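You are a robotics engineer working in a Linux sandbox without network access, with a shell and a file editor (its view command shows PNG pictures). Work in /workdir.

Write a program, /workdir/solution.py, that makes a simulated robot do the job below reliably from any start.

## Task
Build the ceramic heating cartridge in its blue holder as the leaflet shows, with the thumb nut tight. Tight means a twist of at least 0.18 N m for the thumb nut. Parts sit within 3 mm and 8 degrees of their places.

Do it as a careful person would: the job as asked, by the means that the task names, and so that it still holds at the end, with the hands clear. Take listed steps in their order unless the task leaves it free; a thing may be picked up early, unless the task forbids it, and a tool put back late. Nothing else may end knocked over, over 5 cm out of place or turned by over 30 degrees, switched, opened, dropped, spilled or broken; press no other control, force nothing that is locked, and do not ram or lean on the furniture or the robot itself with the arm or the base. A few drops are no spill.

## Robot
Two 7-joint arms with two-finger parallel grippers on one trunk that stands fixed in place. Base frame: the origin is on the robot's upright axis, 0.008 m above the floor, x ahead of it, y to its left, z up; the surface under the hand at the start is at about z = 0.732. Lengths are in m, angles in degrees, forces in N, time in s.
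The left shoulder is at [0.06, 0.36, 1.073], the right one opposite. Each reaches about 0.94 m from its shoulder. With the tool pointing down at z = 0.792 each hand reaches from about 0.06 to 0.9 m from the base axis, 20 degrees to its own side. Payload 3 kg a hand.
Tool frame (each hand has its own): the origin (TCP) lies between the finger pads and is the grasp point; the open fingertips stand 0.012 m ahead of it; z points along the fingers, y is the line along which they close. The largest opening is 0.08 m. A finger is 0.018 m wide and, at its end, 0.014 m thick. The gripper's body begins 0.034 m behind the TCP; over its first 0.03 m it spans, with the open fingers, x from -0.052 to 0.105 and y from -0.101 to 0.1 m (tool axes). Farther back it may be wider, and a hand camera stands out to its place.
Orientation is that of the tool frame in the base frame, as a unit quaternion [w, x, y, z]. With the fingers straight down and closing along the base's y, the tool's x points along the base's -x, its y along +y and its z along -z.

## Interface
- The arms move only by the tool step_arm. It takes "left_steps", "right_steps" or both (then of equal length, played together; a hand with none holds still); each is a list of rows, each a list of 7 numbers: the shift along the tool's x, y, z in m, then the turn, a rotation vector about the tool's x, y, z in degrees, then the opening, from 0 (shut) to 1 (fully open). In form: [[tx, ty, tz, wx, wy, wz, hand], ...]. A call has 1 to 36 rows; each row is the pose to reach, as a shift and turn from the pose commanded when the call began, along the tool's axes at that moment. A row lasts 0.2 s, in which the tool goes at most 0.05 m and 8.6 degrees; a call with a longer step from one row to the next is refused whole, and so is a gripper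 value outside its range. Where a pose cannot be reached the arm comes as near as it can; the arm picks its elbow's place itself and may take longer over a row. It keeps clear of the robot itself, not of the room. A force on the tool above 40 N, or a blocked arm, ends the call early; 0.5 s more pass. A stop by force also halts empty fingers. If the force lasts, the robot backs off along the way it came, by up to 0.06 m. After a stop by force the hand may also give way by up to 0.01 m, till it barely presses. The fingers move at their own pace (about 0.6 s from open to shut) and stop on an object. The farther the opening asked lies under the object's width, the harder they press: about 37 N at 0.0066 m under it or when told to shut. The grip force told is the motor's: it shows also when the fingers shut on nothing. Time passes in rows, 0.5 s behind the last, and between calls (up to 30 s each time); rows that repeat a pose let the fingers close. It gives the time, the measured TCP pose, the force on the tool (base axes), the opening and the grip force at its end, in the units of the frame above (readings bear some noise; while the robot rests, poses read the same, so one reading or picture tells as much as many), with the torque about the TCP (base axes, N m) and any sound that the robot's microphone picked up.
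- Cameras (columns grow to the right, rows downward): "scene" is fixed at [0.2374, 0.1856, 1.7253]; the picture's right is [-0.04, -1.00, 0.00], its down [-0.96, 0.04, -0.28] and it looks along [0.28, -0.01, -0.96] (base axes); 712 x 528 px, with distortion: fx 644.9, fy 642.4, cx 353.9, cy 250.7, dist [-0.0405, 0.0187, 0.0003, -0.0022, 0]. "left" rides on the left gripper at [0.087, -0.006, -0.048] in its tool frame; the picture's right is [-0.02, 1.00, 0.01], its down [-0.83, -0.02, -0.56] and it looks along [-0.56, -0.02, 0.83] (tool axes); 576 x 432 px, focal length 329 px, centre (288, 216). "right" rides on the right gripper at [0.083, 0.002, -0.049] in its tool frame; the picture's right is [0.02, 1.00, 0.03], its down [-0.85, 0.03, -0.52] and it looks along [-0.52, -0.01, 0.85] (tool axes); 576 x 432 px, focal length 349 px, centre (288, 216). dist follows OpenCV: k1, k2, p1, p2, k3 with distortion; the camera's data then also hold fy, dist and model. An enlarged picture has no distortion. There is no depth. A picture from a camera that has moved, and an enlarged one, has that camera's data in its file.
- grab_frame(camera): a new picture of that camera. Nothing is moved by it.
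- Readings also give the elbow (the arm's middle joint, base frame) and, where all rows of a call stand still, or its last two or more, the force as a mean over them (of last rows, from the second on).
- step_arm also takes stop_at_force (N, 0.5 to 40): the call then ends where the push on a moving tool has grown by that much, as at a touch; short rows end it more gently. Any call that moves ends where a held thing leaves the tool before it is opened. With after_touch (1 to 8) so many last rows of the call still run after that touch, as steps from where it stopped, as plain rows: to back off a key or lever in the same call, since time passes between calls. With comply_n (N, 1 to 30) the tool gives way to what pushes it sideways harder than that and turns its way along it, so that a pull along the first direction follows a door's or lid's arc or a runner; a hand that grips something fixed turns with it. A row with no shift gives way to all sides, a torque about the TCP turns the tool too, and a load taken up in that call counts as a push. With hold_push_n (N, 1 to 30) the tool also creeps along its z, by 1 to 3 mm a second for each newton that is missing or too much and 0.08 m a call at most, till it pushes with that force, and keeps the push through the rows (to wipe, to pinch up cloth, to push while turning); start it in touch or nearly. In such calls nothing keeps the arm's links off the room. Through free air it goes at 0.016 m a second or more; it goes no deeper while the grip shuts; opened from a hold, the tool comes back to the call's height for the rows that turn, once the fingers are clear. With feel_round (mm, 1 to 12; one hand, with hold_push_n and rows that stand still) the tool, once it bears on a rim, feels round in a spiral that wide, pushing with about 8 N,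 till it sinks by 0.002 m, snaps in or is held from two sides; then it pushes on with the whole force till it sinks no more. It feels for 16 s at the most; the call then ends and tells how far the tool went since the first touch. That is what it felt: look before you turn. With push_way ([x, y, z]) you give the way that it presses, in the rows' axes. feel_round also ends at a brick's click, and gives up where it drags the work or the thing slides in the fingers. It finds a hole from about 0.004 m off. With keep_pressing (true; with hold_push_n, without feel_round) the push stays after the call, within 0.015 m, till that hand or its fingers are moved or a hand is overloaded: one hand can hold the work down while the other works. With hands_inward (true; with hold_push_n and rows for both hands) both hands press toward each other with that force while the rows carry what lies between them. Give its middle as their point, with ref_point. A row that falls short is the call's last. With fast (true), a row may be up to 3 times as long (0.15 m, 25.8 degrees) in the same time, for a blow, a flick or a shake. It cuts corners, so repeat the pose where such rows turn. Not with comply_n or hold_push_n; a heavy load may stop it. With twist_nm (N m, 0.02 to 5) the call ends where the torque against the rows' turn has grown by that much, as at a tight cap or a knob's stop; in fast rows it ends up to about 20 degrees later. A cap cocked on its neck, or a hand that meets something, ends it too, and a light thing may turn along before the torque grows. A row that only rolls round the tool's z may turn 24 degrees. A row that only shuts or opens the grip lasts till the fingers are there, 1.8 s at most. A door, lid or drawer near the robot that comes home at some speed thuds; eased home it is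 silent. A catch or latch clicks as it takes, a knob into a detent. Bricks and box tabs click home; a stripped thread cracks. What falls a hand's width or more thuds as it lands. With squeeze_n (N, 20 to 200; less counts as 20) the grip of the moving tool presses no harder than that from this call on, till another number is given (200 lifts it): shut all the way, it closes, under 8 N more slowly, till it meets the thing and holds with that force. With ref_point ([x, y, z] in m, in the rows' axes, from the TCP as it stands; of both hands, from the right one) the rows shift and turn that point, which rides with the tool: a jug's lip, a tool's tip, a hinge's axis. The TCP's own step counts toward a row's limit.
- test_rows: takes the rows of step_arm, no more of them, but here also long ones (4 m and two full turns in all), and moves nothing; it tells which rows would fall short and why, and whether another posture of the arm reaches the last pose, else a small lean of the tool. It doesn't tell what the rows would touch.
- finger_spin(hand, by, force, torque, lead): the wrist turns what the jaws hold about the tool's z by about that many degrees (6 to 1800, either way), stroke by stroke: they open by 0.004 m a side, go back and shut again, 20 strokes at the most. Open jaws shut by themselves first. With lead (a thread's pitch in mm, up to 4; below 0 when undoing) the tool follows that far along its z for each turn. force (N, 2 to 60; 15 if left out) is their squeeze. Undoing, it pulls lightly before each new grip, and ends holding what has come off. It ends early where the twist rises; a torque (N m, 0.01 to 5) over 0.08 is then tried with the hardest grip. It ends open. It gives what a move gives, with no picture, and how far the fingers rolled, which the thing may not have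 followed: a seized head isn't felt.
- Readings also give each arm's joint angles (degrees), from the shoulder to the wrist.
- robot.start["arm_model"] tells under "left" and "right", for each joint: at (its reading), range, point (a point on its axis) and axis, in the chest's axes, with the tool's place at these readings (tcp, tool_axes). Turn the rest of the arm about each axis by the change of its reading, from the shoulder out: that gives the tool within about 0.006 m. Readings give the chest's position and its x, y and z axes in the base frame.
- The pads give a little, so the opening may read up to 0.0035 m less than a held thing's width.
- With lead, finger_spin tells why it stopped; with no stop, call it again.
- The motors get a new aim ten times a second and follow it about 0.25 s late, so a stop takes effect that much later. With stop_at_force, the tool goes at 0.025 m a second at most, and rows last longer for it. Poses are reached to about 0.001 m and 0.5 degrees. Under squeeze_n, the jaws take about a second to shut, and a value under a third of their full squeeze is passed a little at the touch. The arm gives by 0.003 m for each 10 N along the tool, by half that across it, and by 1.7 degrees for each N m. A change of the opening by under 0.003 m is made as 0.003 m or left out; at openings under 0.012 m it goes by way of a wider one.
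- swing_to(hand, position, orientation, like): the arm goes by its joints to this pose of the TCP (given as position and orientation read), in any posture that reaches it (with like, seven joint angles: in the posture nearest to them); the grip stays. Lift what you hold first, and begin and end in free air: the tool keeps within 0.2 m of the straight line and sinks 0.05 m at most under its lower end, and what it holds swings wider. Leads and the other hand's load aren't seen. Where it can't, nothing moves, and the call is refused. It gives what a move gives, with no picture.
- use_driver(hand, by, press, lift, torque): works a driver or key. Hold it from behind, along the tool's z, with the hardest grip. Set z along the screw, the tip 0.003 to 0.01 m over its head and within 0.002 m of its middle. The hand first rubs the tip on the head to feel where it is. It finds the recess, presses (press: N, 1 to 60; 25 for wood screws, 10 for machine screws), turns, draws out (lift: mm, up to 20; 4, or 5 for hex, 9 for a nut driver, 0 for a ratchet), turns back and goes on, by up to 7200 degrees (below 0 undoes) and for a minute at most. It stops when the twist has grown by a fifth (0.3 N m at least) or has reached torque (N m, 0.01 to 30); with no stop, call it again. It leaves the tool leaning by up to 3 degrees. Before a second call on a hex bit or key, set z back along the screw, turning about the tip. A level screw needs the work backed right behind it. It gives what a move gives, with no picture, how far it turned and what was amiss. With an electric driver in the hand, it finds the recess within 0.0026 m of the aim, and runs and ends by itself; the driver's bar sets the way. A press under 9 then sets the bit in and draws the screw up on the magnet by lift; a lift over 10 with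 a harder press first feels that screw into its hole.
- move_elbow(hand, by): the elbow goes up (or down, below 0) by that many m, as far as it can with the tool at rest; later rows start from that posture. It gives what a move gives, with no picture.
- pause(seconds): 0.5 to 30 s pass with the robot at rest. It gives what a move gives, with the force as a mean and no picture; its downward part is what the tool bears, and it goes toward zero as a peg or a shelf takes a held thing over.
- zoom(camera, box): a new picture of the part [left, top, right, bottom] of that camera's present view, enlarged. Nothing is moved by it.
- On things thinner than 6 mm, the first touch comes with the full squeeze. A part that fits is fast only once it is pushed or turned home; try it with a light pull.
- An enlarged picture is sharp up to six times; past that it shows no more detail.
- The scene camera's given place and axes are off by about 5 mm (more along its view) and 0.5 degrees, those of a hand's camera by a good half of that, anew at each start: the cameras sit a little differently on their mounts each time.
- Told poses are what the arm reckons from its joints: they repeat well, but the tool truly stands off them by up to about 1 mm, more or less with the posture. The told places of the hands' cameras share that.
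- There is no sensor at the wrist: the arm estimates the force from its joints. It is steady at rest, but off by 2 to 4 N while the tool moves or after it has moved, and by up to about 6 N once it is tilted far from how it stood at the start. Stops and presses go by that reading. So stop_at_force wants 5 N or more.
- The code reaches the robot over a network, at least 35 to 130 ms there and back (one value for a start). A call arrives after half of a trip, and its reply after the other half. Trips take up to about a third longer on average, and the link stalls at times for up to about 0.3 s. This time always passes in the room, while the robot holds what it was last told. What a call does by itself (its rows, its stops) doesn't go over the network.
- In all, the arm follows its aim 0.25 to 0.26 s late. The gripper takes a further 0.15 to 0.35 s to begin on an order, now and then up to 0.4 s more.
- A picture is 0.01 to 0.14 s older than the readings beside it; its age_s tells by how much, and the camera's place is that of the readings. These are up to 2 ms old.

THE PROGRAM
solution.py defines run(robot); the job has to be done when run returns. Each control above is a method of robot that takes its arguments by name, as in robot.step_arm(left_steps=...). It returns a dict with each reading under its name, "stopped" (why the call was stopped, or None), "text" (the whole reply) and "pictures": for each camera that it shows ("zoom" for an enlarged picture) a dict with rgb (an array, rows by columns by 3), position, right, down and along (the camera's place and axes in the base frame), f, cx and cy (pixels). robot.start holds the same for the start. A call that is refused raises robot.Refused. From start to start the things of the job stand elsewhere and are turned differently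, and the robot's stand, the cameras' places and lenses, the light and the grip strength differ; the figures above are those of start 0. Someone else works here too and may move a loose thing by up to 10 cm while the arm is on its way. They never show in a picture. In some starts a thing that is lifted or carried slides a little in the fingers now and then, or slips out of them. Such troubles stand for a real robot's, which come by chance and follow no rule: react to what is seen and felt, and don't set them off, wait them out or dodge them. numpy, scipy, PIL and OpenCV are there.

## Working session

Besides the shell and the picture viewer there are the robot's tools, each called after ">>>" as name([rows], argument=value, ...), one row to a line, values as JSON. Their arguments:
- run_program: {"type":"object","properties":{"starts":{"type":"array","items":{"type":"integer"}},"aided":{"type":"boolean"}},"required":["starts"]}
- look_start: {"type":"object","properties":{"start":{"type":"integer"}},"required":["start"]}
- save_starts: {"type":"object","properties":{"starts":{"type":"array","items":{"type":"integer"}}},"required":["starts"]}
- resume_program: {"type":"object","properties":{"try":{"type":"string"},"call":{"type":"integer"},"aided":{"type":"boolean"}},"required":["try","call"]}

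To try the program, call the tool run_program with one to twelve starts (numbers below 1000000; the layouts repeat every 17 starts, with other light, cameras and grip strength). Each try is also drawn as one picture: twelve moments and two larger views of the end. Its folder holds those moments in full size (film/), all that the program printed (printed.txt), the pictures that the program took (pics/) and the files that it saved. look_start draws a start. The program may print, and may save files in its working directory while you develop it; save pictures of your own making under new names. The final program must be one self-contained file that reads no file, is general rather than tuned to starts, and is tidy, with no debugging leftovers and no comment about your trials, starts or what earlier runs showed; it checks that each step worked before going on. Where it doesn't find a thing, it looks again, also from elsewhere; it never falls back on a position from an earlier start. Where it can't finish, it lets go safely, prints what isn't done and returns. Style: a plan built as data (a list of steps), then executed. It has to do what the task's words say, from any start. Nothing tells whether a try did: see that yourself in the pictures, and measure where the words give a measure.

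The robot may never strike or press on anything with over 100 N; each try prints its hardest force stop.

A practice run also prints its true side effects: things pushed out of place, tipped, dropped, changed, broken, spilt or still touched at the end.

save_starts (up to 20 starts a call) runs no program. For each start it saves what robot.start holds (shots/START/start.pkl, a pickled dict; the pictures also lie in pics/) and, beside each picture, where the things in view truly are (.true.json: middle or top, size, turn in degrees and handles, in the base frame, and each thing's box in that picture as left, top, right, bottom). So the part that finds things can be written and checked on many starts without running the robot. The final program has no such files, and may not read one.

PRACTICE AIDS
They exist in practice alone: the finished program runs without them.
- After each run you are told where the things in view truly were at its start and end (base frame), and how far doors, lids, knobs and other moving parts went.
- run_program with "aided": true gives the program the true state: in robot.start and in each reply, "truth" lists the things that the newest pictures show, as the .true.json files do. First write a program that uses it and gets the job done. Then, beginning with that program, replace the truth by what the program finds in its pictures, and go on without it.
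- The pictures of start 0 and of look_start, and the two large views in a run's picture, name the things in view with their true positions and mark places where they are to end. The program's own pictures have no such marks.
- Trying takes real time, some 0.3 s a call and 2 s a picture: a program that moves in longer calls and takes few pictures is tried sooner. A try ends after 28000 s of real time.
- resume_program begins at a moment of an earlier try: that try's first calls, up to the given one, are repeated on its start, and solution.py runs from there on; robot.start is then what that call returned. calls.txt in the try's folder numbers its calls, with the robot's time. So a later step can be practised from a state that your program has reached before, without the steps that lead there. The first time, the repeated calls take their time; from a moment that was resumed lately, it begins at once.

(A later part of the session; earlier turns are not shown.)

```bash
cd /workdir && ls src dev && wc -l src/* && cat src/70_job.py
```

```text
dev:
build.sh
chaos.py
chaos2.py
chaos3.py
dbg.py
dr.sh
ed.py
evfall.py
evhead.py
evrec.py
grips.py
lib.py
lib0.py
m1.py
m2.py
m3.py
m4.py
map.py
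mkset.py
mock.py
mont.py
slips.py
t1.py
t2.py
t3.py
t4.py
t5.py
t6.py
t7.py
t8.py
t8a.py
t8b.py
tq.py
tr.sh
v0.py

src:
00_head.py
10_geometry.py
20_shapes.py
30_vision.py
32_finding.py
35_body.py
40_arm.py
45_bench.py
50_pilot.py
55_survey.py
60_grasp.py
70_job.py
80_plan.py
   14 src/00_head.py
  114 src/10_geometry.py
  215 src/20_shapes.py
  197 src/30_vision.py
  168 src/32_finding.py
   74 src/35_body.py
  122 src/40_arm.py
  134 src/45_bench.py
  168 src/50_pilot.py
  128 src/55_survey.py
  166 src/60_grasp.py
  480 src/70_job.py
   54 src/80_plan.py
 2034 total


# ---------------------------------------------------------------- the job

class Job:
    """The steps of the job and their checks. The left arm builds; the right one fetches."""

    def __init__(self, robot, parts):
        self.bench, readings = Bench(parts), dict(robot.start)
        self.arm, self.helper = (Worker(robot, side, readings, self.bench) for side in ("left", "right"))
        self.arm.partner, self.helper.partner = self.helper, self.arm

    # -- getting ready

    def find_holder(self):
        arm, bench = self.arm, self.bench
        self.helper.glide(self.helper.home, SURVEY_HEIGHT)
        arm.set_opening(arm.FULL_OPENING)
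        for x, aside in ((500, -140), (500, -20), (520, -280), (420, -140), (600, -140), (500, -420)):
            arm.glide(np.array([x, arm.linkage.shoulder[1] + aside, SURVEY_HEIGHT, 0, 12]), SURVEY_HEIGHT)
            score, pose, scale = find_holder(arm.look())
            if score > 0.52:
                bench.holder, bench.scale = pose, scale
                return
        raise Setback("the blue holder is not in sight")

    def survey(self):
        arm, bench = self.arm, self.bench
        arm.travel(arm.vantage(bench.holder.p, SURVEY_HEIGHT, 0, 12))
        views = [arm.look(), *panorama(arm, bench.holder.p, bearing(bench.left) + np.arange(0, 360, 60)),
                 *panorama(arm, bench.holder.p - bench.left * 160 + bench.front * 80,
                           bearing(bench.left) - np.array([130, 190]))]
        self.map_bench(views)
        before = arm.mount_error
        bench.holder, scale = calibrate(arm, HOLDER, bench.holder, SURVEY_HEIGHT - 40, SURVEY_HEIGHT + 20)
        bench.set_level(bench.holder.p[2], scale)
        for view in views:
            view.pose = view.pose @ before.inverse() @ arm.mount_error
        self.map_bench(views)

    def map_bench(self, views):
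        bench = self.bench
        bench.left_edge = find_bench_edge(views, bench.holder.p, bench.left) or 300.0
        bench.front_edge = find_bench_edge(views, bench.holder.p, bench.front) or bench.UNSEEN_EDGE
        bench.fixtures = find_fixtures(views, bench)

    def find_parts(self):
        look_around(self.arm)
        absent = self.bench.missing()
        if absent:
            raise Setback("not in sight: " + ", ".join(shape.name for shape in absent))

    def sharpen_sight(self):
        """Calibrates the camera once more, from close by, on the ceramic piece that stands most free."""
        arm, bench = self.arm, self.bench
        tall = bench.obstacles()[bench.obstacles()[:, 2] > bench.height + 60]

        def room(thing):
            return min(apart(tall, thing.pose.p).min(), bench.from_wall(thing.pose.p) - 100,
                       820 - apart(thing.pose.p, arm.linkage.shoulder)) - 40 * thing.shape.grooves

        thing = max((thing for thing in bench.loose if thing.shape in CERAMICS and thing.upright), key=room)
        scale = self.calibrate_on(arm, thing)
        bench.set_level(thing.pose.p[2], scale)

    def calibrate_on(self, arm, thing):
        """Calibrates a hand's camera on an upright part and returns the kit's scale; a part that has gone is sought."""
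        bench = self.bench
        try:
            thing.pose, scale = calibrate(arm, thing.shape, thing.pose, bench.height + 85, bench.height + 150)
        except Setback:
            self.helper.travel(self.helper.home)
            bench.loose.remove(thing)
            look_around(self.arm, thing.pose.p)
            raise
        return scale

    # -- handling

    def take(self, shape, goal, **terms):
        """Picks up a part of this kind so that it can be brought to a goal; returns its pose there."""
        arm, bench = self.arm, self.bench
        plan = functools.partial(plan_transfer, arm, goal=goal, **terms)
        arm.berth = arm.WIDE_BERTH
        for _ in range(10):
            if bench.unsettled is not None or not bench.all_of(shape):
                place, bench.unsettled = bench.unsettled, None
                look_around(arm, place)
            things = bench.all_of(shape)
            if not things:
                raise Setback(f"no {shape.name} is in sight")
            arm.relax()
            transfer = plan(things)
            if transfer is None and self.move_one_of(things):
                continue
            transfer = transfer or plan(things, most_fall=ROD_TOP)
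            if transfer is None:
                self.make_room(things[0])
            elif transfer := self.pick_up(arm, transfer, plan):
                return transfer.arrival
        raise Setback(f"the {shape.name} could not be picked up")

    def make_room(self, thing):
        """For a thing that neither hand can get at: first lets the arm pass closer, then moves a neighbour away."""
        if self.arm.berth > self.arm.NARROW_BERTH:
            self.arm.berth = self.arm.NARROW_BERTH
        elif not self.move_one_of([other for other in self.bench.loose if 0 < apart(other.middle, thing.middle) < 80]):
            raise Setback(f"neither hand can get at the {thing.shape.name}")

    def pick_up(self, arm, transfer, plan):
        """Hovers over a thing, looks again, takes it and lifts it. Returns the transfer as made, or None."""
        bench, thing = self.bench, transfer.thing
        shape = thing.shape
        arm.opening = approach_opening(shape, bench.scale)
        for _ in range(3):
            bench.grasps_tried = np.vstack([bench.grasps_tried, transfer.grasp])
            arm.travel(hover_stance(arm, thing, transfer.grasp))
            expected = thing.pose
            if not self.confirm(arm, thing) or thing.shape is not shape:
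                if bench.missing():
                    look_around(arm, expected.p)
                return None
            grasp = transfer.grasp + np.append(thing.pose.p - expected.p, [0, 0])
            room = arm.room_for_hand(grasp[None], arm.opening, bench.obstacles(but=thing.pose.p))[0]
            turned = max(abs(wrap(thing.pose.yaw - expected.yaw, 180)), abs(thing.pose.tilt - expected.tilt))
            if apart(thing.pose.p, expected.p) < 6 and turned < 6 and room > 1.5:
                break
            transfer = plan([thing])
            if transfer is None:
                return None
        else:
            return None
        self.close_on(arm, thing, grasp)
        if thing.upright:
            self.check_grip(arm, ON_TABLE)
        arm.move(arm.aim.shifted(UP * HOVER), 12)
        self.check_load(arm)
        return transfer

    def close_on(self, arm, thing, grasp):
        if arm.move(Pose.of(grasp + RISE * 24), 12) or arm.move(Pose.of(grasp), 5, stop_at_force=8):
            if arm.pose.p[2] > grasp[2] + 2:
                raise Setback(f"the fingers met something beside the {thing.shape.name}")
        arm.set_opening(0)
        arm.load, arm.grip = thing, arm.pose.inverse() @ thing.pose
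        self.bench.loose = [other for other in self.bench.loose if other is not thing]

    def confirm(self, arm, thing):
        """Looks at a thing from close by, and at what stands round it."""
        bench = self.bench
        scan(arm, arm.look(), thing.pose.p)
        if thing not in bench.loose:
            return False
        if thing.shape is HEAD:
            block = measure(arm, HEAD_BLOCK, thing.pose, ON_TABLE, 10, range(-45, 45, 5))[0]
            guesses = [block, block.turned(UP * 90)]
            pose, support = best_fit(head_views(arm, block), HEAD, guesses, bench.scale, ON_TABLE)
        elif thing.upright:
            pose, support = measure(arm, thing.shape, thing.pose, ON_TABLE, 3)
        else:
            pose, support = measure(arm, thing.shape.fallen, thing.pose, FALLEN, 0)
        thing.pose = bench.grounded(thing.shape, pose)
        if support < 0.4 or abs(pose.p[2] - thing.pose.p[2]) > 2.5:
            bench.loose.remove(thing)
        return thing in bench.loose

    def check_load(self, arm):
        shape = arm.load.shape
        if arm.width < (1.2 * ROD_RADIUS if shape is HEAD else 1.5 * shape.radius):
            self.bench.fallen.add(shape)
            arm.load, self.bench.unsettled = None, self.bench.under(arm.pose.p)
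            raise Slip(f"the {shape.name} is not in the fingers")

    def check_grip(self, arm, freedom=FREE):
        """Sees how the thing lies in the fingers; once off the bench, it may have slid down in them."""
        self.check_load(arm)
        shape = arm.load.shape
        if arm.in_sight(shape, arm.grip) < LEAST_SIGHT:
            return
        slides = np.arange(0, min(shape.height, 25) if freedom is FREE else 1, 4)
        if shape is HEAD:
            pose, support = measure_head(arm, arm.held, freedom, -slides)
        else:
            pose, support = measure(arm, shape, arm.held, freedom, 10, lifts=-slides[:4])
        if support < 0.45:
            raise Setback(f"the {shape.name} does not lie in the fingers as it should")
        if shape in (WASHER, NUT) and np.linalg.norm(pose.p - arm.held.p) < 5:
            pose = arm.held.toward(pose, 0.4)  # glints on the metal's edges can feign so small a shift
        arm.grip = arm.pose.inverse() @ pose

    def put_down(self, arm, pose):
        """Stands the held thing on the bench."""
        thing, stance = arm.load, (pose @ arm.grip.inverse()).stance
        arm.travel(stance + RISE * HOVER)
        self.check_load(arm)
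        arm.move(Pose.of(stance + RISE * 12), 12)
        arm.move(Pose.of(stance - RISE * 1.5), 2, stop_at_force=6)
        if not thing.upright:
            self.bench.unsettled = self.bench.under(pose.p)
        thing.pose = pose
        self.bench.loose.append(thing)
        self.let_go(arm, thing.shape)
        arm.move(arm.aim.shifted(UP * HOVER), 12)

    def let_go(self, arm, shape):
        arm.set_opening(approach_opening(shape, self.bench.scale))
        arm.load = None

    def move_one_of(self, things):
        """Moves one of the things to a handy place, tipping it up if it has fallen; tells whether there is a way."""
        for arm in (self.arm, self.helper):
            if arm is self.helper:
                self.arm.travel(self.arm.home)
            for place in free_places(self.bench, {arm, self.arm})[:6]:
                plan = functools.partial(plan_transfer, arm, goal=Pose(place))
                transfer = plan(things)
                if transfer is None:
                    continue
                if not arm.calibrated:
                    thing = transfer.thing
                    if thing.upright:
                        self.calibrate_on(arm, thing)
                    else:
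                        calibrate(arm, HOLDER, self.bench.holder, SURVEY_HEIGHT - 40, SURVEY_HEIGHT + 20)
                    transfer = plan([thing])
                if transfer := transfer and self.pick_up(arm, transfer, plan):
                    self.put_down(arm, transfer.arrival)
                self.helper.travel(self.helper.home)
                return True
        return False

    def stand_head_up(self):
        """Looks where the terminal head has come down, and stands it on the bench if it isn't standing there."""
        arm, bench = self.arm, self.bench
        for _ in range(3):
            stances = [arm.vantage(bench.unsettled + UP * 30, SURVEY_HEIGHT, yaw, 10) for yaw in range(0, 360, 60)]
            views = [arm.look() for _ in itertools.chain([arm.pose], arm.tour(stances))]
            pose, support = find_strayed_head(views, bench.unsettled, bench.scale)
            if support < 0.45 or pose.tilt < 3 and pose.p[2] < bench.height + 3:
                return
            arm.relax()
            grasp, *arc = raising_arc(arm, pose)
            bench.grasps_tried = np.vstack([bench.grasps_tried, grasp])
            arm.opening = approach_opening(HEAD, bench.scale)
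            arm.travel(grasp + RISE * HOVER)
            self.close_on(arm, Thing(pose, HEAD), grasp)
            if arm.play([Pose.of(stance) for stance in arc], stop_at_force=15):
                self.let_go(arm, HEAD)
                raise Setback("the terminal head would not come up")
            self.check_load(arm)
            self.put_aside(arm)

    def bring(self, pose, pace, **options):
        """Moves the held thing straight to a pose."""
        stopped = self.arm.move(pose @ self.arm.grip.inverse(), pace, **options)
        self.check_load(self.arm)
        return stopped

    def lower(self, pose, pace):
        """Lowers the held thing till it bears on something; tells whether it got to the pose."""
        at_rest = self.arm.force[2]
        for _ in range(4):
            height = self.arm.pose.p[2]
            if not self.bring(pose, pace, stop_at_force=6):
                return True
            if self.arm.force[2] > at_rest + 5 or height - self.arm.pose.p[2] < 2.5:
                break
        return False

    # -- building

    @contextlib.contextmanager
    def placing(self, shape):
        """Ends with the hand opened and lifted, also if the part slips out right over its place and may be in it."""
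        try:
            yield
        except Slip:
            if apart(self.bench.unsettled, self.bench.holder.p) > 12:
                raise
        self.let_go(self.arm, shape)
        self.arm.rise()

    def seat_head(self):
        if self.bench.unsettled is not None and HEAD in self.bench.missing():
            self.stand_head_up()
        seat = self.take(HEAD, self.bench.seat, keyed=True)
        with self.placing(HEAD):
            self.lead_into_pocket(seat)
        self.bench.head = self.bench.seat

    def lead_into_pocket(self, seat):
        arm, bench = self.arm, self.bench
        self.check_grip(arm)
        over_seat = (seat.shifted(UP * (HOVER - POCKET_FLOOR)) @ arm.grip.inverse()).stance
        arm.travel(over_seat, height=over_seat[2])
        for height in (24, 17):
            self.check_grip(arm)
            holder, support = measure(arm, HOLDER, bench.holder, ON_TABLE, 0)
            if support > 0.3:
                bench.holder = holder.at_height(bench.height)
            seat = aligned(bench.seat, arm.held)
            self.bring(seat.shifted(UP * height), 5)
        self.bring(seat.shifted(UP * 14), 3)
        self.lower(seat.shifted(UP * -3), 2)
        if arm.held.p[2] > seat.p[2] + 4:
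            raise Setback("the terminal head caught on the pocket's rim")

    def thread(self, shape):
        bench = self.bench
        tip = self.take(shape, bench.head.shifted(UP * ROD_TOP * bench.scale), keyed=shape.pin_holes, onto_rod=True)
        with self.placing(shape):
            self.lead_down_rod(shape, tip)
        bench.stack.append(shape)

    def lead_down_rod(self, shape, tip):
        """Leads the held part down the rod, as far as the hand can follow it."""
        arm, bench = self.arm, self.bench
        arm.travel(sighting_stance((tip @ arm.grip.inverse()).stance, bench), touching=tip.p)
        for _ in range(4):
            self.check_grip(arm)
            self.sight_rod()
            tip = bench.head.shifted(UP * ROD_TOP * bench.scale)
            tip = aligned(tip, arm.held) if shape.pin_holes else Pose(tip.p, rotation(UP * arm.held.yaw))
            for height in (12, 6, 2):
                self.bring(tip.shifted(UP * height), 10)
            depth = min(guided_depth(arm.grip, bench.scale), bench.bare_rod + 1)
            if self.lower(tip.shifted(UP * -6), 2):
                self.lower(tip.shifted(UP * -depth), 3)
            reached = tip.p[2] - arm.held.p[2]
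            if reached > (4 if shape is NUT else min(depth - 4, (ROD_TOP - PIN_TOP) * bench.scale + 7)):
                return
            arm.move(arm.aim.at_height(bench.travel_height - 6), 5)
            arm.move(Pose.of(sighting_stance((tip @ arm.grip.inverse()).stance, bench)), 12)
        raise Setback(f"the {shape.name} would not go down the rod")

    def sight_rod(self):
        arm, bench = self.arm, self.bench
        shape = replace(ROD_TIP, foot=max(ROD_TIP.foot, bench.stack_top / bench.scale + 1))
        view = arm.look(bench.head.place(np.outer([ROD_TIP.foot + 5, ROD_TOP], UP) * bench.scale), 16)
        guess = search(view, shape, bench.head, bench.scale, 3, grid=0.25)
        pose, support = fit([view], shape, guess, bench.scale, UPRIGHT)
        if support > 0.3:
            bench.head = pose.at_height(bench.head.p[2])

    def find_top_part(self, raised=0.0):
        """The pose of the part last put on, if it is seen in its place or at most so far above it."""
        arm, bench = self.arm, self.bench
        shape, place = bench.built()[-1]
        face = place.place(UP * shape.face * bench.scale)
        others = [arm.vantage(face, bench.travel_height, 72 * number, 20 * (number % 2)) for number in range(5)]
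        for _ in itertools.chain([arm.pose], arm.tour(others)):
            pose, support = (measure_head(arm, place, FREE) if shape is HEAD
                             else measure(arm, shape, place, LEVEL, 2, lifts=np.arange(0, raised + 1, 3)))
            if support > 0.42 and apart(pose.p, place.p) < 3.5 and -3 < pose.p[2] - place.p[2] < raised + 2.5:
                return pose
        return None

    def check_top_part(self):
        bench = self.bench
        shape = bench.built()[-1][0]
        if self.find_top_part(NUT_TRAVEL * (shape is NUT)):
            return
        bench.fallen.add(shape)
        if shape is HEAD:
            bench.head, bench.unsettled = None, bench.holder.p
        else:
            bench.stack.pop()
            look_around(self.arm, bench.holder.p)
            if shape in bench.missing():
                raise DeadEnd(f"the {shape.name} is seen neither in its place nor on the bench")
        raise Setback(f"the {shape.name} has come down beside its place")

    def reach_for_nut(self):
        """Brings the open fingers round the nut, with the wrist in the middle of its range."""
        arm, bench = self.arm, self.bench
        arm.rise()
        arm.relax()
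        nut = self.find_top_part(NUT_TRAVEL)
        if nut is None:
            raise Setback("the thumb nut is not seen on the rod")
        arm.opening = approach_opening(NUT, bench.scale)
        height = max(nut.p[2] - bench.head.p[2] + NUT.height * bench.scale, bench.stack_top) - 1
        grasp = np.array([*bench.head.place(UP * height), arm.easy_yaw, 0])
        arm.travel(grasp + RISE * 20, touching=nut.p)
        if arm.move(Pose.of(grasp), 5, stop_at_force=8) and arm.pose.p[2] > grasp[2] + 2:
            raise Setback("the fingers met something beside the thumb nut")

    def run_nut_down(self):
        arm = self.arm
        for _ in range(5):
            self.reach_for_nut()
            reply = arm.call("finger_spin", hand=arm.side, by=1080, lead=THREAD_PITCH, torque=PROOF_TORQUE)
            arm.set_opening(arm.opening)
            arm.glide(np.array([*arm.pose.at_height(self.bench.travel_height).p, arm.easy_yaw, 0]))
            if reply["stopped"] and self.find_top_part():
                return
        raise Setback("the thumb nut does not run down")

    def tighten_nut(self):
        """Runs the nut down, then wrings it with the hardest grip till it is well tight or the fingers slip."""
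        arm = self.arm
        self.run_nut_down()
        self.reach_for_nut()
        start, opening = arm.aim, arm.opening
        idle, proofs = list(arm.twists(start)), 0
        for _ in range(6):
            arm.move(start)
            arm.set_opening(0)
            felt, withstood = [], 0.0
            for twist, offset in zip(arm.twists(start), idle):
                felt.append(twist - offset)
                withstood = max(withstood, sum(felt[-3:]) / 3)
                if withstood > FINAL_TORQUE:
                    break
            arm.set_opening(opening)
            proofs += withstood > PROOF_TORQUE
            if withstood > FINAL_TORQUE or proofs == 3:
                print(f"The thumb nut withstands {withstood:.2f} N m.")
                return arm.rise()
        raise Setback("the thumb nut does not get tight")

    def check_nut(self):
        if not self.find_top_part():
            raise Setback("the thumb nut is not seen down on the washer")

    def stand_clear(self):
        for arm in (self.helper, self.arm):
            arm.travel(arm.home)

    def recover(self):
        """Frees the hands after a setback, and trusts no earlier sighting of the loose parts."""
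        for thing in self.bench.loose:
            thing.looks = 1
        for arm in (self.helper, self.arm):
            if arm.load:
                arm.set_opening(0)
                with contextlib.suppress(Setback):
                    self.check_load(arm)
            if not arm.load and arm.width < 30:
                arm.set_opening(40)
            arm.rise()
            if arm.load:
                self.put_aside(arm)
            if arm is self.helper and self.bench.holder:
                arm.travel(arm.home)

    def start_afresh(self):
        """Forgets where the loose parts were, and looks the whole bench over again."""
        self.bench.loose = []
        look_around(self.arm)

    def put_aside(self, arm):
        for place, turn in itertools.product(free_places(self.bench, {arm, self.arm}), (0, 90, -90, 180)):
            axes = rotation(UP * turn) @ righted(arm.held, arm.pose.stance)
            pose = resting(arm.load.shape, place, axes, self.bench.scale)
            stance = (pose @ arm.grip.inverse()).stance
            if arm.rehearse([(stance[None], approach_opening(arm.load.shape, self.bench.scale), None)])[0] > arm.MARGIN:
                self.bench.unsettled = place
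                return self.put_down(arm, pose)
        raise DeadEnd(f"there is no place to put the {arm.load.shape.name} down")


def head_views(arm, pose):
    scale = arm.bench.scale
    return [arm.look(pose.place(UP * 20), 60), arm.look(pose.place(np.outer([135, 195], UP) * scale), 18)]


def measure_head(arm, pose, freedom, lifts=(0,)):
    """The pose of the terminal head, which may have shifted or swung about its tip, and the share that fits."""
    views, scale, guesses = head_views(arm, pose), arm.bench.scale, [pose]
    for lifted in (pose.shifted(UP * lift) for lift in lifts):
        shifted = search(views[0], HEAD_BLOCK, lifted, scale, 24, range(-40, 41, 5), 1.0)
        tip = lifted.place(UP * ROD_TOP * scale)
        guesses += [shifted, shifted.turned(np.degrees(np.cross(unit(lifted.p - tip), unit(shifted.p - tip))))]
    return best_fit(views, HEAD, guesses, scale, freedom, 2.5)


def aligned(goal, pose):
    """The goal, or the goal turned by half a turn, whichever is nearer to a pose."""
    return goal if abs(wrap(goal.yaw - pose.yaw)) < 90 else goal.turned(UP * 180)
```

```bash
cd /workdir && cat src/80_plan.py src/60_grasp.py src/50_pilot.py
```

```text
# ---------------------------------------------------------------- the plan

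@dataclass(frozen=True)
class Step:
    title: str
    action: Callable
    arguments: tuple = ()
    check: Callable = None


STACK = (SPACER, SPACER, SEGMENT, SEGMENT, SEGMENT, SEGMENT, END_PIECE, WASHER, NUT)
PLAN = [
    Step("find the holder", Job.find_holder),
    Step("survey the bench", Job.survey),
    Step("find the parts", Job.find_parts),
    Step("calibrate the camera from close by", Job.sharpen_sight),
    Step("seat the terminal head in the holder", Job.seat_head, check=Job.check_top_part),
    *(Step(f"put a {shape.name} on the rod", Job.thread, (shape,), Job.check_top_part) for shape in STACK),
    Step("screw the thumb nut tight", Job.tighten_nut, check=Job.check_nut),
    Step("take the hands away", Job.stand_clear),
]
ATTEMPTS = 6


def carry_out(job, step, refusal):
    """Does a step and checks it, trying again after a setback. Tells whether it worked."""
    for attempt in range(ATTEMPTS):
        try:
            if attempt:
                job.recover()
            if attempt == ATTEMPTS // 2 and job.bench.loose:
                job.start_afresh()
            step.action(job, *step.arguments)
            if step.check:
                step.check(job)
            return True
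        except (Setback, DeadEnd, refusal, ValueError, cv2.error) as trouble:
            print(f"Trouble with '{step.title}': {trouble}")
            if isinstance(trouble, DeadEnd):
                break
    return False


def run(robot):
    job = Job(robot, [HEAD, *STACK])
    for number, step in enumerate(PLAN):
        if not carry_out(job, step, robot.Refused):
            with contextlib.suppress(Setback, DeadEnd, robot.Refused):
                job.recover()
            print("Not done:", "; ".join(step.title for step in PLAN[number:]))
            return
        print("Done:", step.title)


# ---------------------------------------------------------------- choosing a grasp

HOVER = 45.0
LEANS, TURNS = (45, 30, 15, 0, -10, -20), (0, -70, 70, -140, 140)
LEAST_LEAN, MOST_LEAN, LEANING_HEIGHT = -25.0, 50.0, 18.0  # what the hand can do so near the bench
GENTLE_FALL = 75.0
LEAST_SIGHT = 0.33


@dataclass
class Transfer:
    """The stance in which a thing is taken, and the pose in which it is to arrive."""
    thing: Thing
    grasp: np.ndarray
    arrival: Pose


def approach_opening(shape, scale):
    return 38.0 if shape is HEAD else 2 * shape.radius * scale + 14


def fingertip_depth(lean):
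    return 12 * np.cos(np.radians(lean)) + 9 * abs(np.sin(np.radians(lean)))


def guided_depth(grip, scale):
    """How far a held part can be led down the rod before the rod or a pin would meet the hand."""
    depths = np.arange(0.0, ROD_TOP)
    gaps = box_gaps(hand_boxes(0)[4:], grip.place((TIPS - UP * ROD_TOP) * scale + depths[:, None, None] * UP))
    free = np.all(gaps > np.array([ROD_RADIUS, PIN_RADIUS, PIN_RADIUS]) + 2.5, axis=1)
    return depths[np.argmin(np.append(free, False)) - 1]


def grasps(arm, thing, onto_rod):
    """The stances in which the fingers could take an upright thing.

    For the rod, the camera has to look well down on a washer or nut to see just where its bore is.
    """
    shape, scale, stances = thing.shape, arm.bench.scale, []
    for lean in LEANS[1:] if shape is HEAD else LEANS[:-2] if onto_rod and shape not in CERAMICS else LEANS:
        if shape is HEAD:
            height = PIN_TOP * scale + fingertip_depth(lean) + 5
        else:
            height = max(shape.height * scale - (4 if shape.pin_holes else 1), fingertip_depth(lean) + 1.5)
        cut_off = arm.in_sight(shape, Pose.of([0, 0, height, 0, lean]).inverse()) < 0.6
        offset = 3 if shape in CERAMICS and (lean > 30 or cut_off) else 0
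        stances += [[*(thing.pose.p + UP * height + heading(yaw) * offset), yaw, lean] for yaw in range(0, 360, 15)]
    return np.array(stances)


def righting_grasps(thing, bench):
    """The stances in which the fingers could take a fallen thing so as to tip it up."""
    x, y, z = thing.pose.place(thing.shape.middle * bench.scale)
    yaws = range(0, 360, 15) if thing.pose.tilt > 160 else bearing(thing.pose.R[:, 2]) + np.array([0, 180])
    return np.array([[x, y, max(z, bench.height + LEANING_HEIGHT - 2 * (lean < 45)), yaw, lean]
                     for yaw in yaws for lean in np.linspace(LEAST_LEAN, MOST_LEAN, 7)])


def righted(pose, stance):
    """The axes of a held thing, once the hand has leant as far as it can to bring it upright."""
    hinge, axis, lean = heading(stance[3] + 90), pose.R[:, 2], stance[4]
    needed = np.degrees(np.arctan2(np.cross(axis, UP) @ hinge, axis[2])) if pose.tilt < 160 else -180 * np.sign(lean)
    return rotation(hinge * np.clip(needed, min(LEAST_LEAN - lean, 0), max(MOST_LEAN - lean, 0))) @ pose.R


def raising_arc(arm, pose):
    """The stances in which the hand takes a strayed head by its rod and tips it up over its block's edge.

    As the head comes upright it is lifted, so that its underside doesn't bear on the holder or on a part.
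    """
    bench, yaw, arcs, costs = arm.bench, bearing(pose.R[:, 2]), [], []
    hinge, bulk = heading(yaw - 90), bench.bulk(HEAD, pose)[:, :3]
    edge = pose.p + np.cross(pose.R[:, 2], hinge) * BLOCK_HALF * bench.scale
    for from_tip, turn, lean in itertools.product((12, 40, 60, 80, 100), (0, 180), LEANS):
        x, y, z = pose.place(UP * (ROD_TOP - from_tip) * bench.scale)
        grasp = Pose.of([x, y, max(z, bench.height + fingertip_depth(lean) + 1.5), yaw + turn, lean])
        if z > bench.height + 6 and box_gaps(hand_boxes(0)[4:], grasp.local(bulk)).min() > 6:
            arcs.append([grasp.turned(hinge * pose.tilt * share, edge).stance + RISE * HOVER * share ** 4
                         for share in np.linspace(0, 1, 22)])
            costs.append(from_tip + max(abs(lean), abs(arcs[-1][-1][4])) + 40 * bench.tries_like(grasp.stance))
    stops = list(np.swapaxes(arcs, 0, 1)[::3])
    stops.insert(0, arm.raised(stops[0], bench.travel_height))
    free = arm.rehearse([(stop, approach_opening(HEAD, bench.scale), None) for stop in stops], bench.height) > 1
    if not free.any():
        raise Setback("the hand can't get at the fallen terminal head")
    return arcs[np.argmin(np.where(free, costs, np.inf))]


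def awkwardness(arm, thing, grasp):
    """What speaks against a grasp: its lean, the wrist's turn, a poor view of the held thing, earlier tries."""
    blind = thing.upright and arm.in_sight(thing.shape, Pose.of(grasp).inverse() @ thing.pose) < LEAST_SIGHT
    return abs(grasp[4]) / 2 + abs(wrap(grasp[3] - arm.pose.yaw)) / 20 + 60 * blind + 25 * arm.bench.tries_like(grasp)


def plan_transfer(arm, things, goal, keyed=False, onto_rod=False, most_fall=GENTLE_FALL):
    """The best way to bring one of the things to a goal pose, or None.

    A keyed thing has to arrive turned like the goal, give or take half a turn. With onto_rod the
    goal is the rod's tip, and the thing is led down till it has no more than most_fall left to slide.
    """
    bench, best, least_cost = arm.bench, None, np.inf
    for thing in (thing for thing in things if thing.upright or not onto_rod):
        opening, options = approach_opening(thing.shape, bench.scale), []
        stances = grasps(arm, thing, onto_rod) if thing.upright else righting_grasps(thing, bench)
        turns = wrap(goal.yaw - thing.pose.yaw + np.array([0, 180])) if keyed else TURNS[not thing.upright:]
        rooms = arm.room_for_hand(stances, opening, bench.obstacles(but=thing.pose.p))
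        for stance in stances[rooms >= arm.MARGIN]:
            grip, depth, fall = Pose.of(stance).inverse() @ thing.pose, 0, 0
            if onto_rod:
                depth = min(guided_depth(grip, bench.scale), bench.bare_rod)
                fall = bench.bare_rod - depth
                if fall > most_fall:
                    continue
            unturned = resting(thing.shape, goal.p, righted(thing.pose, stance), bench.scale)
            cost = max(fall - 40, 0) + 4 * unturned.tilt + awkwardness(arm, thing, stance)
            for turn in turns:
                arrival = unturned.turned(UP * turn, goal.p)
                end = arrival.shifted(-UP * depth) @ grip.inverse()
                options.append((cost + abs(turn) / 30, stance, arrival, end.stance))
        options.sort(key=lambda option: option[0])
        for first in range(0, len(options), 60):
            costs, starts, arrivals, ends = map(np.array, zip(*options[first:first + 60]))
            if costs[0] >= least_cost - 5:
                break
            over_goal = sighting_stance(ends, bench) if onto_rod else ends + RISE * HOVER
            rooms = arm.rehearse([(starts + RISE * HOVER, opening, None), (starts, opening, thing.pose.p),
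                                  (starts + RISE * HOVER, opening, thing.pose.p), (over_goal, opening, thing.pose.p),
                                  (ends, opening, goal.p)])
            costs = np.where(rooms >= arm.MARGIN, costs + 2 * np.maximum(15 - rooms, 0), np.inf)
            if costs.min() < least_cost:
                best, least_cost = Transfer(thing, starts[costs.argmin()], arrivals[costs.argmin()]), costs.min()
    return best


def drawn_back(stance, by):
    """A stance shifted level, away from the camera's side."""
    return stance + np.insert(heading(stance[..., 3]), [3, 3], 0, axis=-1) * by


def hover_stance(arm, thing, grasp):
    """The stance over a grasp, drawn back if need be, from which the camera has the thing in view."""
    def sight(stance):
        return min(arm.in_sight(thing.shape, Pose.of(stance).inverse() @ thing.pose), 0.9)

    over = grasp + RISE * (HOVER - 2 * min(grasp[4], 0))
    if thing.shape is HEAD or sight(over) == 0.9:
        return over
    return max([over, *arm.reachable([drawn_back(over, by) for by in (12, 24)])], key=sight)


def sighting_stance(stance, bench):
    """The stance over the rod from which the camera sees the tip past the held part."""
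    aside = drawn_back(stance, np.clip(stance[..., 4:] * 1.2, 0, 55))
    return aside + RISE * (bench.travel_height - 6 - stance[..., 2:3])


def free_places(bench, arms):
    """Places round the holder to put a thing down, the roomiest and the handiest for these arms first."""
    places = np.vstack([circle(bench.holder.p, radius, 18)[:, :3] for radius in (140, 180, 220)])
    obstacles = bench.obstacles()
    gaps = apart(places[:, None], obstacles) - obstacles[:, 3] - np.clip(obstacles[:, 2] - bench.height - 30, 0, 70)
    room = np.minimum(gaps.min(axis=1), bench.from_edges(places) - 20)
    strain = np.max([abs(apart(places, arm.linkage.shoulder) - 540) for arm in arms], axis=0)
    return [places[index] for index in np.argsort(strain / 4 - np.minimum(room, 90)) if room[index] > 40]


# ---------------------------------------------------------------- moving over the bench

class Worker(Arm):
    """An arm that knows the bench and thinks its moves through before it makes them."""

    MARGIN = 3.0
    WIDE_BERTH, NARROW_BERTH = 8.0, -4.0  # for the links, on top of the margins that tall obstacles are given

    def __init__(self, robot, side, readings, bench):
        super().__init__(robot, side, readings)
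        chest = Pose(np.array(readings["chest position"]) * 1000, np.array(readings["chest axes"]).T)
        self.linkage = Linkage(readings["arm_model"][side], chest, side)
        self.bench, self.partner = bench, None
        self.load = self.grip = None  # the thing in the fingers, and its pose in the tool frame
        self.calibrated, self.berth = False, self.WIDE_BERTH

    @property
    def home(self):
        """Where the arm waits, out of its partner's way."""
        shoulder = Pose(self.linkage.shoulder).at_height(BENCH_HEIGHT + 360).p
        if self.side == "right":
            return np.array([*(shoulder + [390, -90, 0]), 20, 0])
        inward = max(230 - self.bench.from_wall(shoulder), 0)
        return np.array([*(shoulder - self.bench.front * 440 - self.bench.left * inward), -45, 0])

    @property
    def held(self):
        return self.pose @ self.grip

    @property
    def easy_yaw(self):
        """The yaw at which the wrist would stand in the middle of its range."""
        return self.pose.yaw + self.linkage.roll_sense * (self.linkage.limits[:, 6].mean() - self.joints[6])

    def in_sight(self, shape, grip):
        """The share of a held part's outline that lies above the lower edge of this hand's picture."""
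        outline = shape.outline(grip.local(self.mount.p) / self.bench.scale)[:, :3] * self.bench.scale
        _, down, ahead = self.mount.local(grip.place(outline)).T
        return np.mean(self.lens["cy"] + self.lens["f"] * down / ahead < len(self.lens["rgb"]) - 2)

    def bulk(self):
        links = balls(self.linkage.links(self.joints[None])[0], Linkage.LINK_RADII + 25)
        return np.vstack([links, balls([self.pose.place(UP * -70)], 150)])

    def raised(self, stances, height):
        """The stances lifted to a height, and drawn in a little where the arm is stretched far."""
        lift, inward = np.maximum(height - stances[:, 2:3], 0), self.linkage.shoulder[:2] - stances[:, :2]
        slant = np.clip((np.linalg.norm(inward, axis=1, keepdims=True) - 700) / 400, 0, 0.2)
        return np.c_[stances[:, :2] + unit(inward) * slant * lift, stances[:, 2:]] + RISE * lift

    def route(self, joints, start, goal, height):
        """The corners of the ways up, across and down, turning as the wrist's range allows."""
        shoulder = self.linkage.shoulder[:2]
        swing = wrap(bearing(goal[:, :2] - shoulder) - bearing(start[:, :2] - shoulder))
        middle = start[:, 3] + swing + self.linkage.roll_sense * (self.linkage.limits[:, 6].mean() - joints[:, 6])
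        goal = np.c_[goal[:, :3], middle + wrap(goal[:, 3] - middle), goal[:, 4]]
        straight = ((apart(start, goal) < 12) & (abs(goal - start)[:, 3:].max(axis=1) < 12))[:, None]
        return [start, *(np.where(straight, start, self.raised(stance, height)) for stance in (start, goal)), goal]

    def room_for_hand(self, stances, opening, obstacles):
        """How far the hand keeps from the obstacles and the wall in each stance."""
        positions, axes, boxes = stances[:, :3], tool_axes(*stances[:, 3:].T), hand_boxes(opening)
        offsets = obstacles[:, :3] - positions[:, None]
        rows, columns = np.nonzero(np.linalg.norm(offsets + 50 * axes[:, None, :, 2], axis=2) < 170 + obstacles[:, 3])
        local = np.einsum("ni,nij->nj", offsets[rows, columns], axes[rows])
        corners = np.vstack([box_corners(*box) for box in boxes])
        room = self.bench.from_wall(positions[:, None] + corners @ axes.swapaxes(1, 2)).min(axis=1)
        np.minimum.at(room, rows, box_gaps(boxes, local) - obstacles[columns, 3])
        return room

    def room_for_links(self, joints, obstacles):
        centres = self.linkage.links(joints)
        tall = obstacles[obstacles[:, 2] > self.bench.height + 70]
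        gaps = (cdist(centres.reshape(-1, 3), tall[:, :3]) - tall[:, 3]).min(axis=1).reshape(len(joints), -1)
        gaps = np.min([gaps, self.bench.from_wall(centres), centres[..., 2] - self.bench.height - 20], axis=0)
        return (gaps - Linkage.LINK_RADII - self.berth).min(axis=1)

    def rehearse(self, stops, height=None):
        """The least room on each of many tours, negative where the arm can't make it.

        A stop is (a stance for each tour, the opening on the way there, a place that may be touched).
        """
        count = len(stops[0][0])
        joints, stance = np.tile(self.joints, (count, 1)), np.tile(self.pose.stance, (count, 1))
        room = np.full(count, 30.0)
        for goal, opening, touching in stops:
            obstacles = np.vstack([self.bench.obstacles(but=touching), self.partner.bulk()])
            for corner in self.route(joints, stance, goal, height or self.bench.travel_height)[1:]:
                steps = int(np.ceil(np.max(abs(corner - stance) / [45, 45, 60, 14, 20]) - 1e-3))
                for stance in np.linspace(stance, corner, steps + 1)[1:]:
                    joints, leeway = self.linkage.follow(joints, stance[:, :3], tool_axes(*stance[:, 3:].T))
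                    room = np.min([room, leeway, self.room_for_links(joints, obstacles),
                                   self.room_for_hand(stance, opening, obstacles)], axis=0)
                if room.max() < 0:
                    return room
        return room

    def leaves_room(self, stops, wanted, touching=None, height=None):
        """Which of many tours leave the wanted room, or as much as the arm has on rising from here."""
        risen = self.raised(self.pose.stance[None], height or self.bench.travel_height) + RISE
        here, room = (self.rehearse([(stop, self.width, touching) for stop in tour], height)
                      for tour in ([risen], stops))
        return room >= np.clip(here[0] - 1, -4, wanted)

    def travel(self, goal, touching=None, height=None):
        """Goes up, across and down to a stance; if need be with the hand upright, or by way of its home."""
        upright = self.raised(np.array([self.pose.stance, goal]), height or self.bench.travel_height) * [1, 1, 1, 1, 0]
        for tour in ([goal], [*upright, goal], [self.home, goal]):
            if self.leaves_room([stop[None] for stop in tour], 0, touching, height)[0]:
                for stop in tour:
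                    self.glide(stop, height)
                return
        raise Setback(f"the {self.side} arm has no free way to {goal[:3].round()}")

    def glide(self, goal, height=None):
        """Follows the route to a stance without asking whether it is free."""
        corners = np.vstack(self.route(self.joints[None], self.aim.stance[None], goal[None],
                                       height or self.bench.travel_height))
        pace, poses = 25 if self.load else 35, []
        for start, end in zip(corners, corners[1:]):
            rows = max(np.linalg.norm((end - start)[:3]) / pace, np.linalg.norm((end - start)[3:]) / 7)
            poses += [Pose.of(stance) for stance in np.linspace(start, end, int(rows + 1.999))[1:]]
        stopped = self.play(poses)
        if stopped:
            raise Setback(f"the {self.side} arm was stopped on its way: {stopped}")

    def rise(self):
        """Goes up to where the hand clears everything on the bench."""
        if self.pose.p[2] < self.bench.travel_height - 2:
            self.move(Pose.of(self.raised(self.aim.stance[None], self.bench.travel_height)[0]), 12)

    def relax(self):
        """Turns the elbow back up, the raised hand staying put, when it has crept round to one side."""
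        if abs(self.joints[2]) < 20:
            return
        self.rise()
        obstacles = np.vstack([self.bench.obstacles(), self.partner.bulk()])
        for _ in range(round(abs(self.joints[2]) / 22)):
            twist = np.clip(self.joints[2], -22, 22)
            joints, leeway = self.linkage.follow(self.joints[None] + [twist, 0, -twist, 0, 0, 0, 0],
                                                 self.pose.p[None], self.pose.R[None], rounds=8)
            if leeway[0] < 5 or self.room_for_links(joints, obstacles)[0] < 0:
                return
            self.call("swing_to", hand=self.side, position=self.readings[f"{self.side}_position"],
                      orientation=self.readings[f"{self.side}_orientation"], like=joints[0].tolist())

    def vantage(self, point, height, yaw, lean=0.0, off_centre=(0, 0)):
        """The stance at a height from which the camera has a point in view."""
        camera = Pose(R=tool_axes(yaw, lean)) @ self.mount
        sight = camera.R @ [*off_centre, 1]
        return np.array([*(point - camera.p - sight * (point[2] - camera.p[2] - height) / sight[2]), yaw, lean])

    def tour(self, stances):
        """Stops at those of the stances that can be reached, in one sweep of the wrist."""
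        stances, count = np.array(stances), len(stances)
        now = np.tile(self.pose.stance, (count, 1))
        turn = self.route(np.tile(self.joints, (count, 1)), now, stances, 0)[-1][:, 3] - now[:, 3]
        for stance in stances[np.argsort(turn if turn.min() + turn.max() > 0 else -turn)]:
            self.relax()
            if len(self.reachable([stance])):
                self.glide(stance)
                yield stance

    def reachable(self, stances):
        stances = np.array(stances)
        return stances[self.leaves_room([stances], 12)]
```

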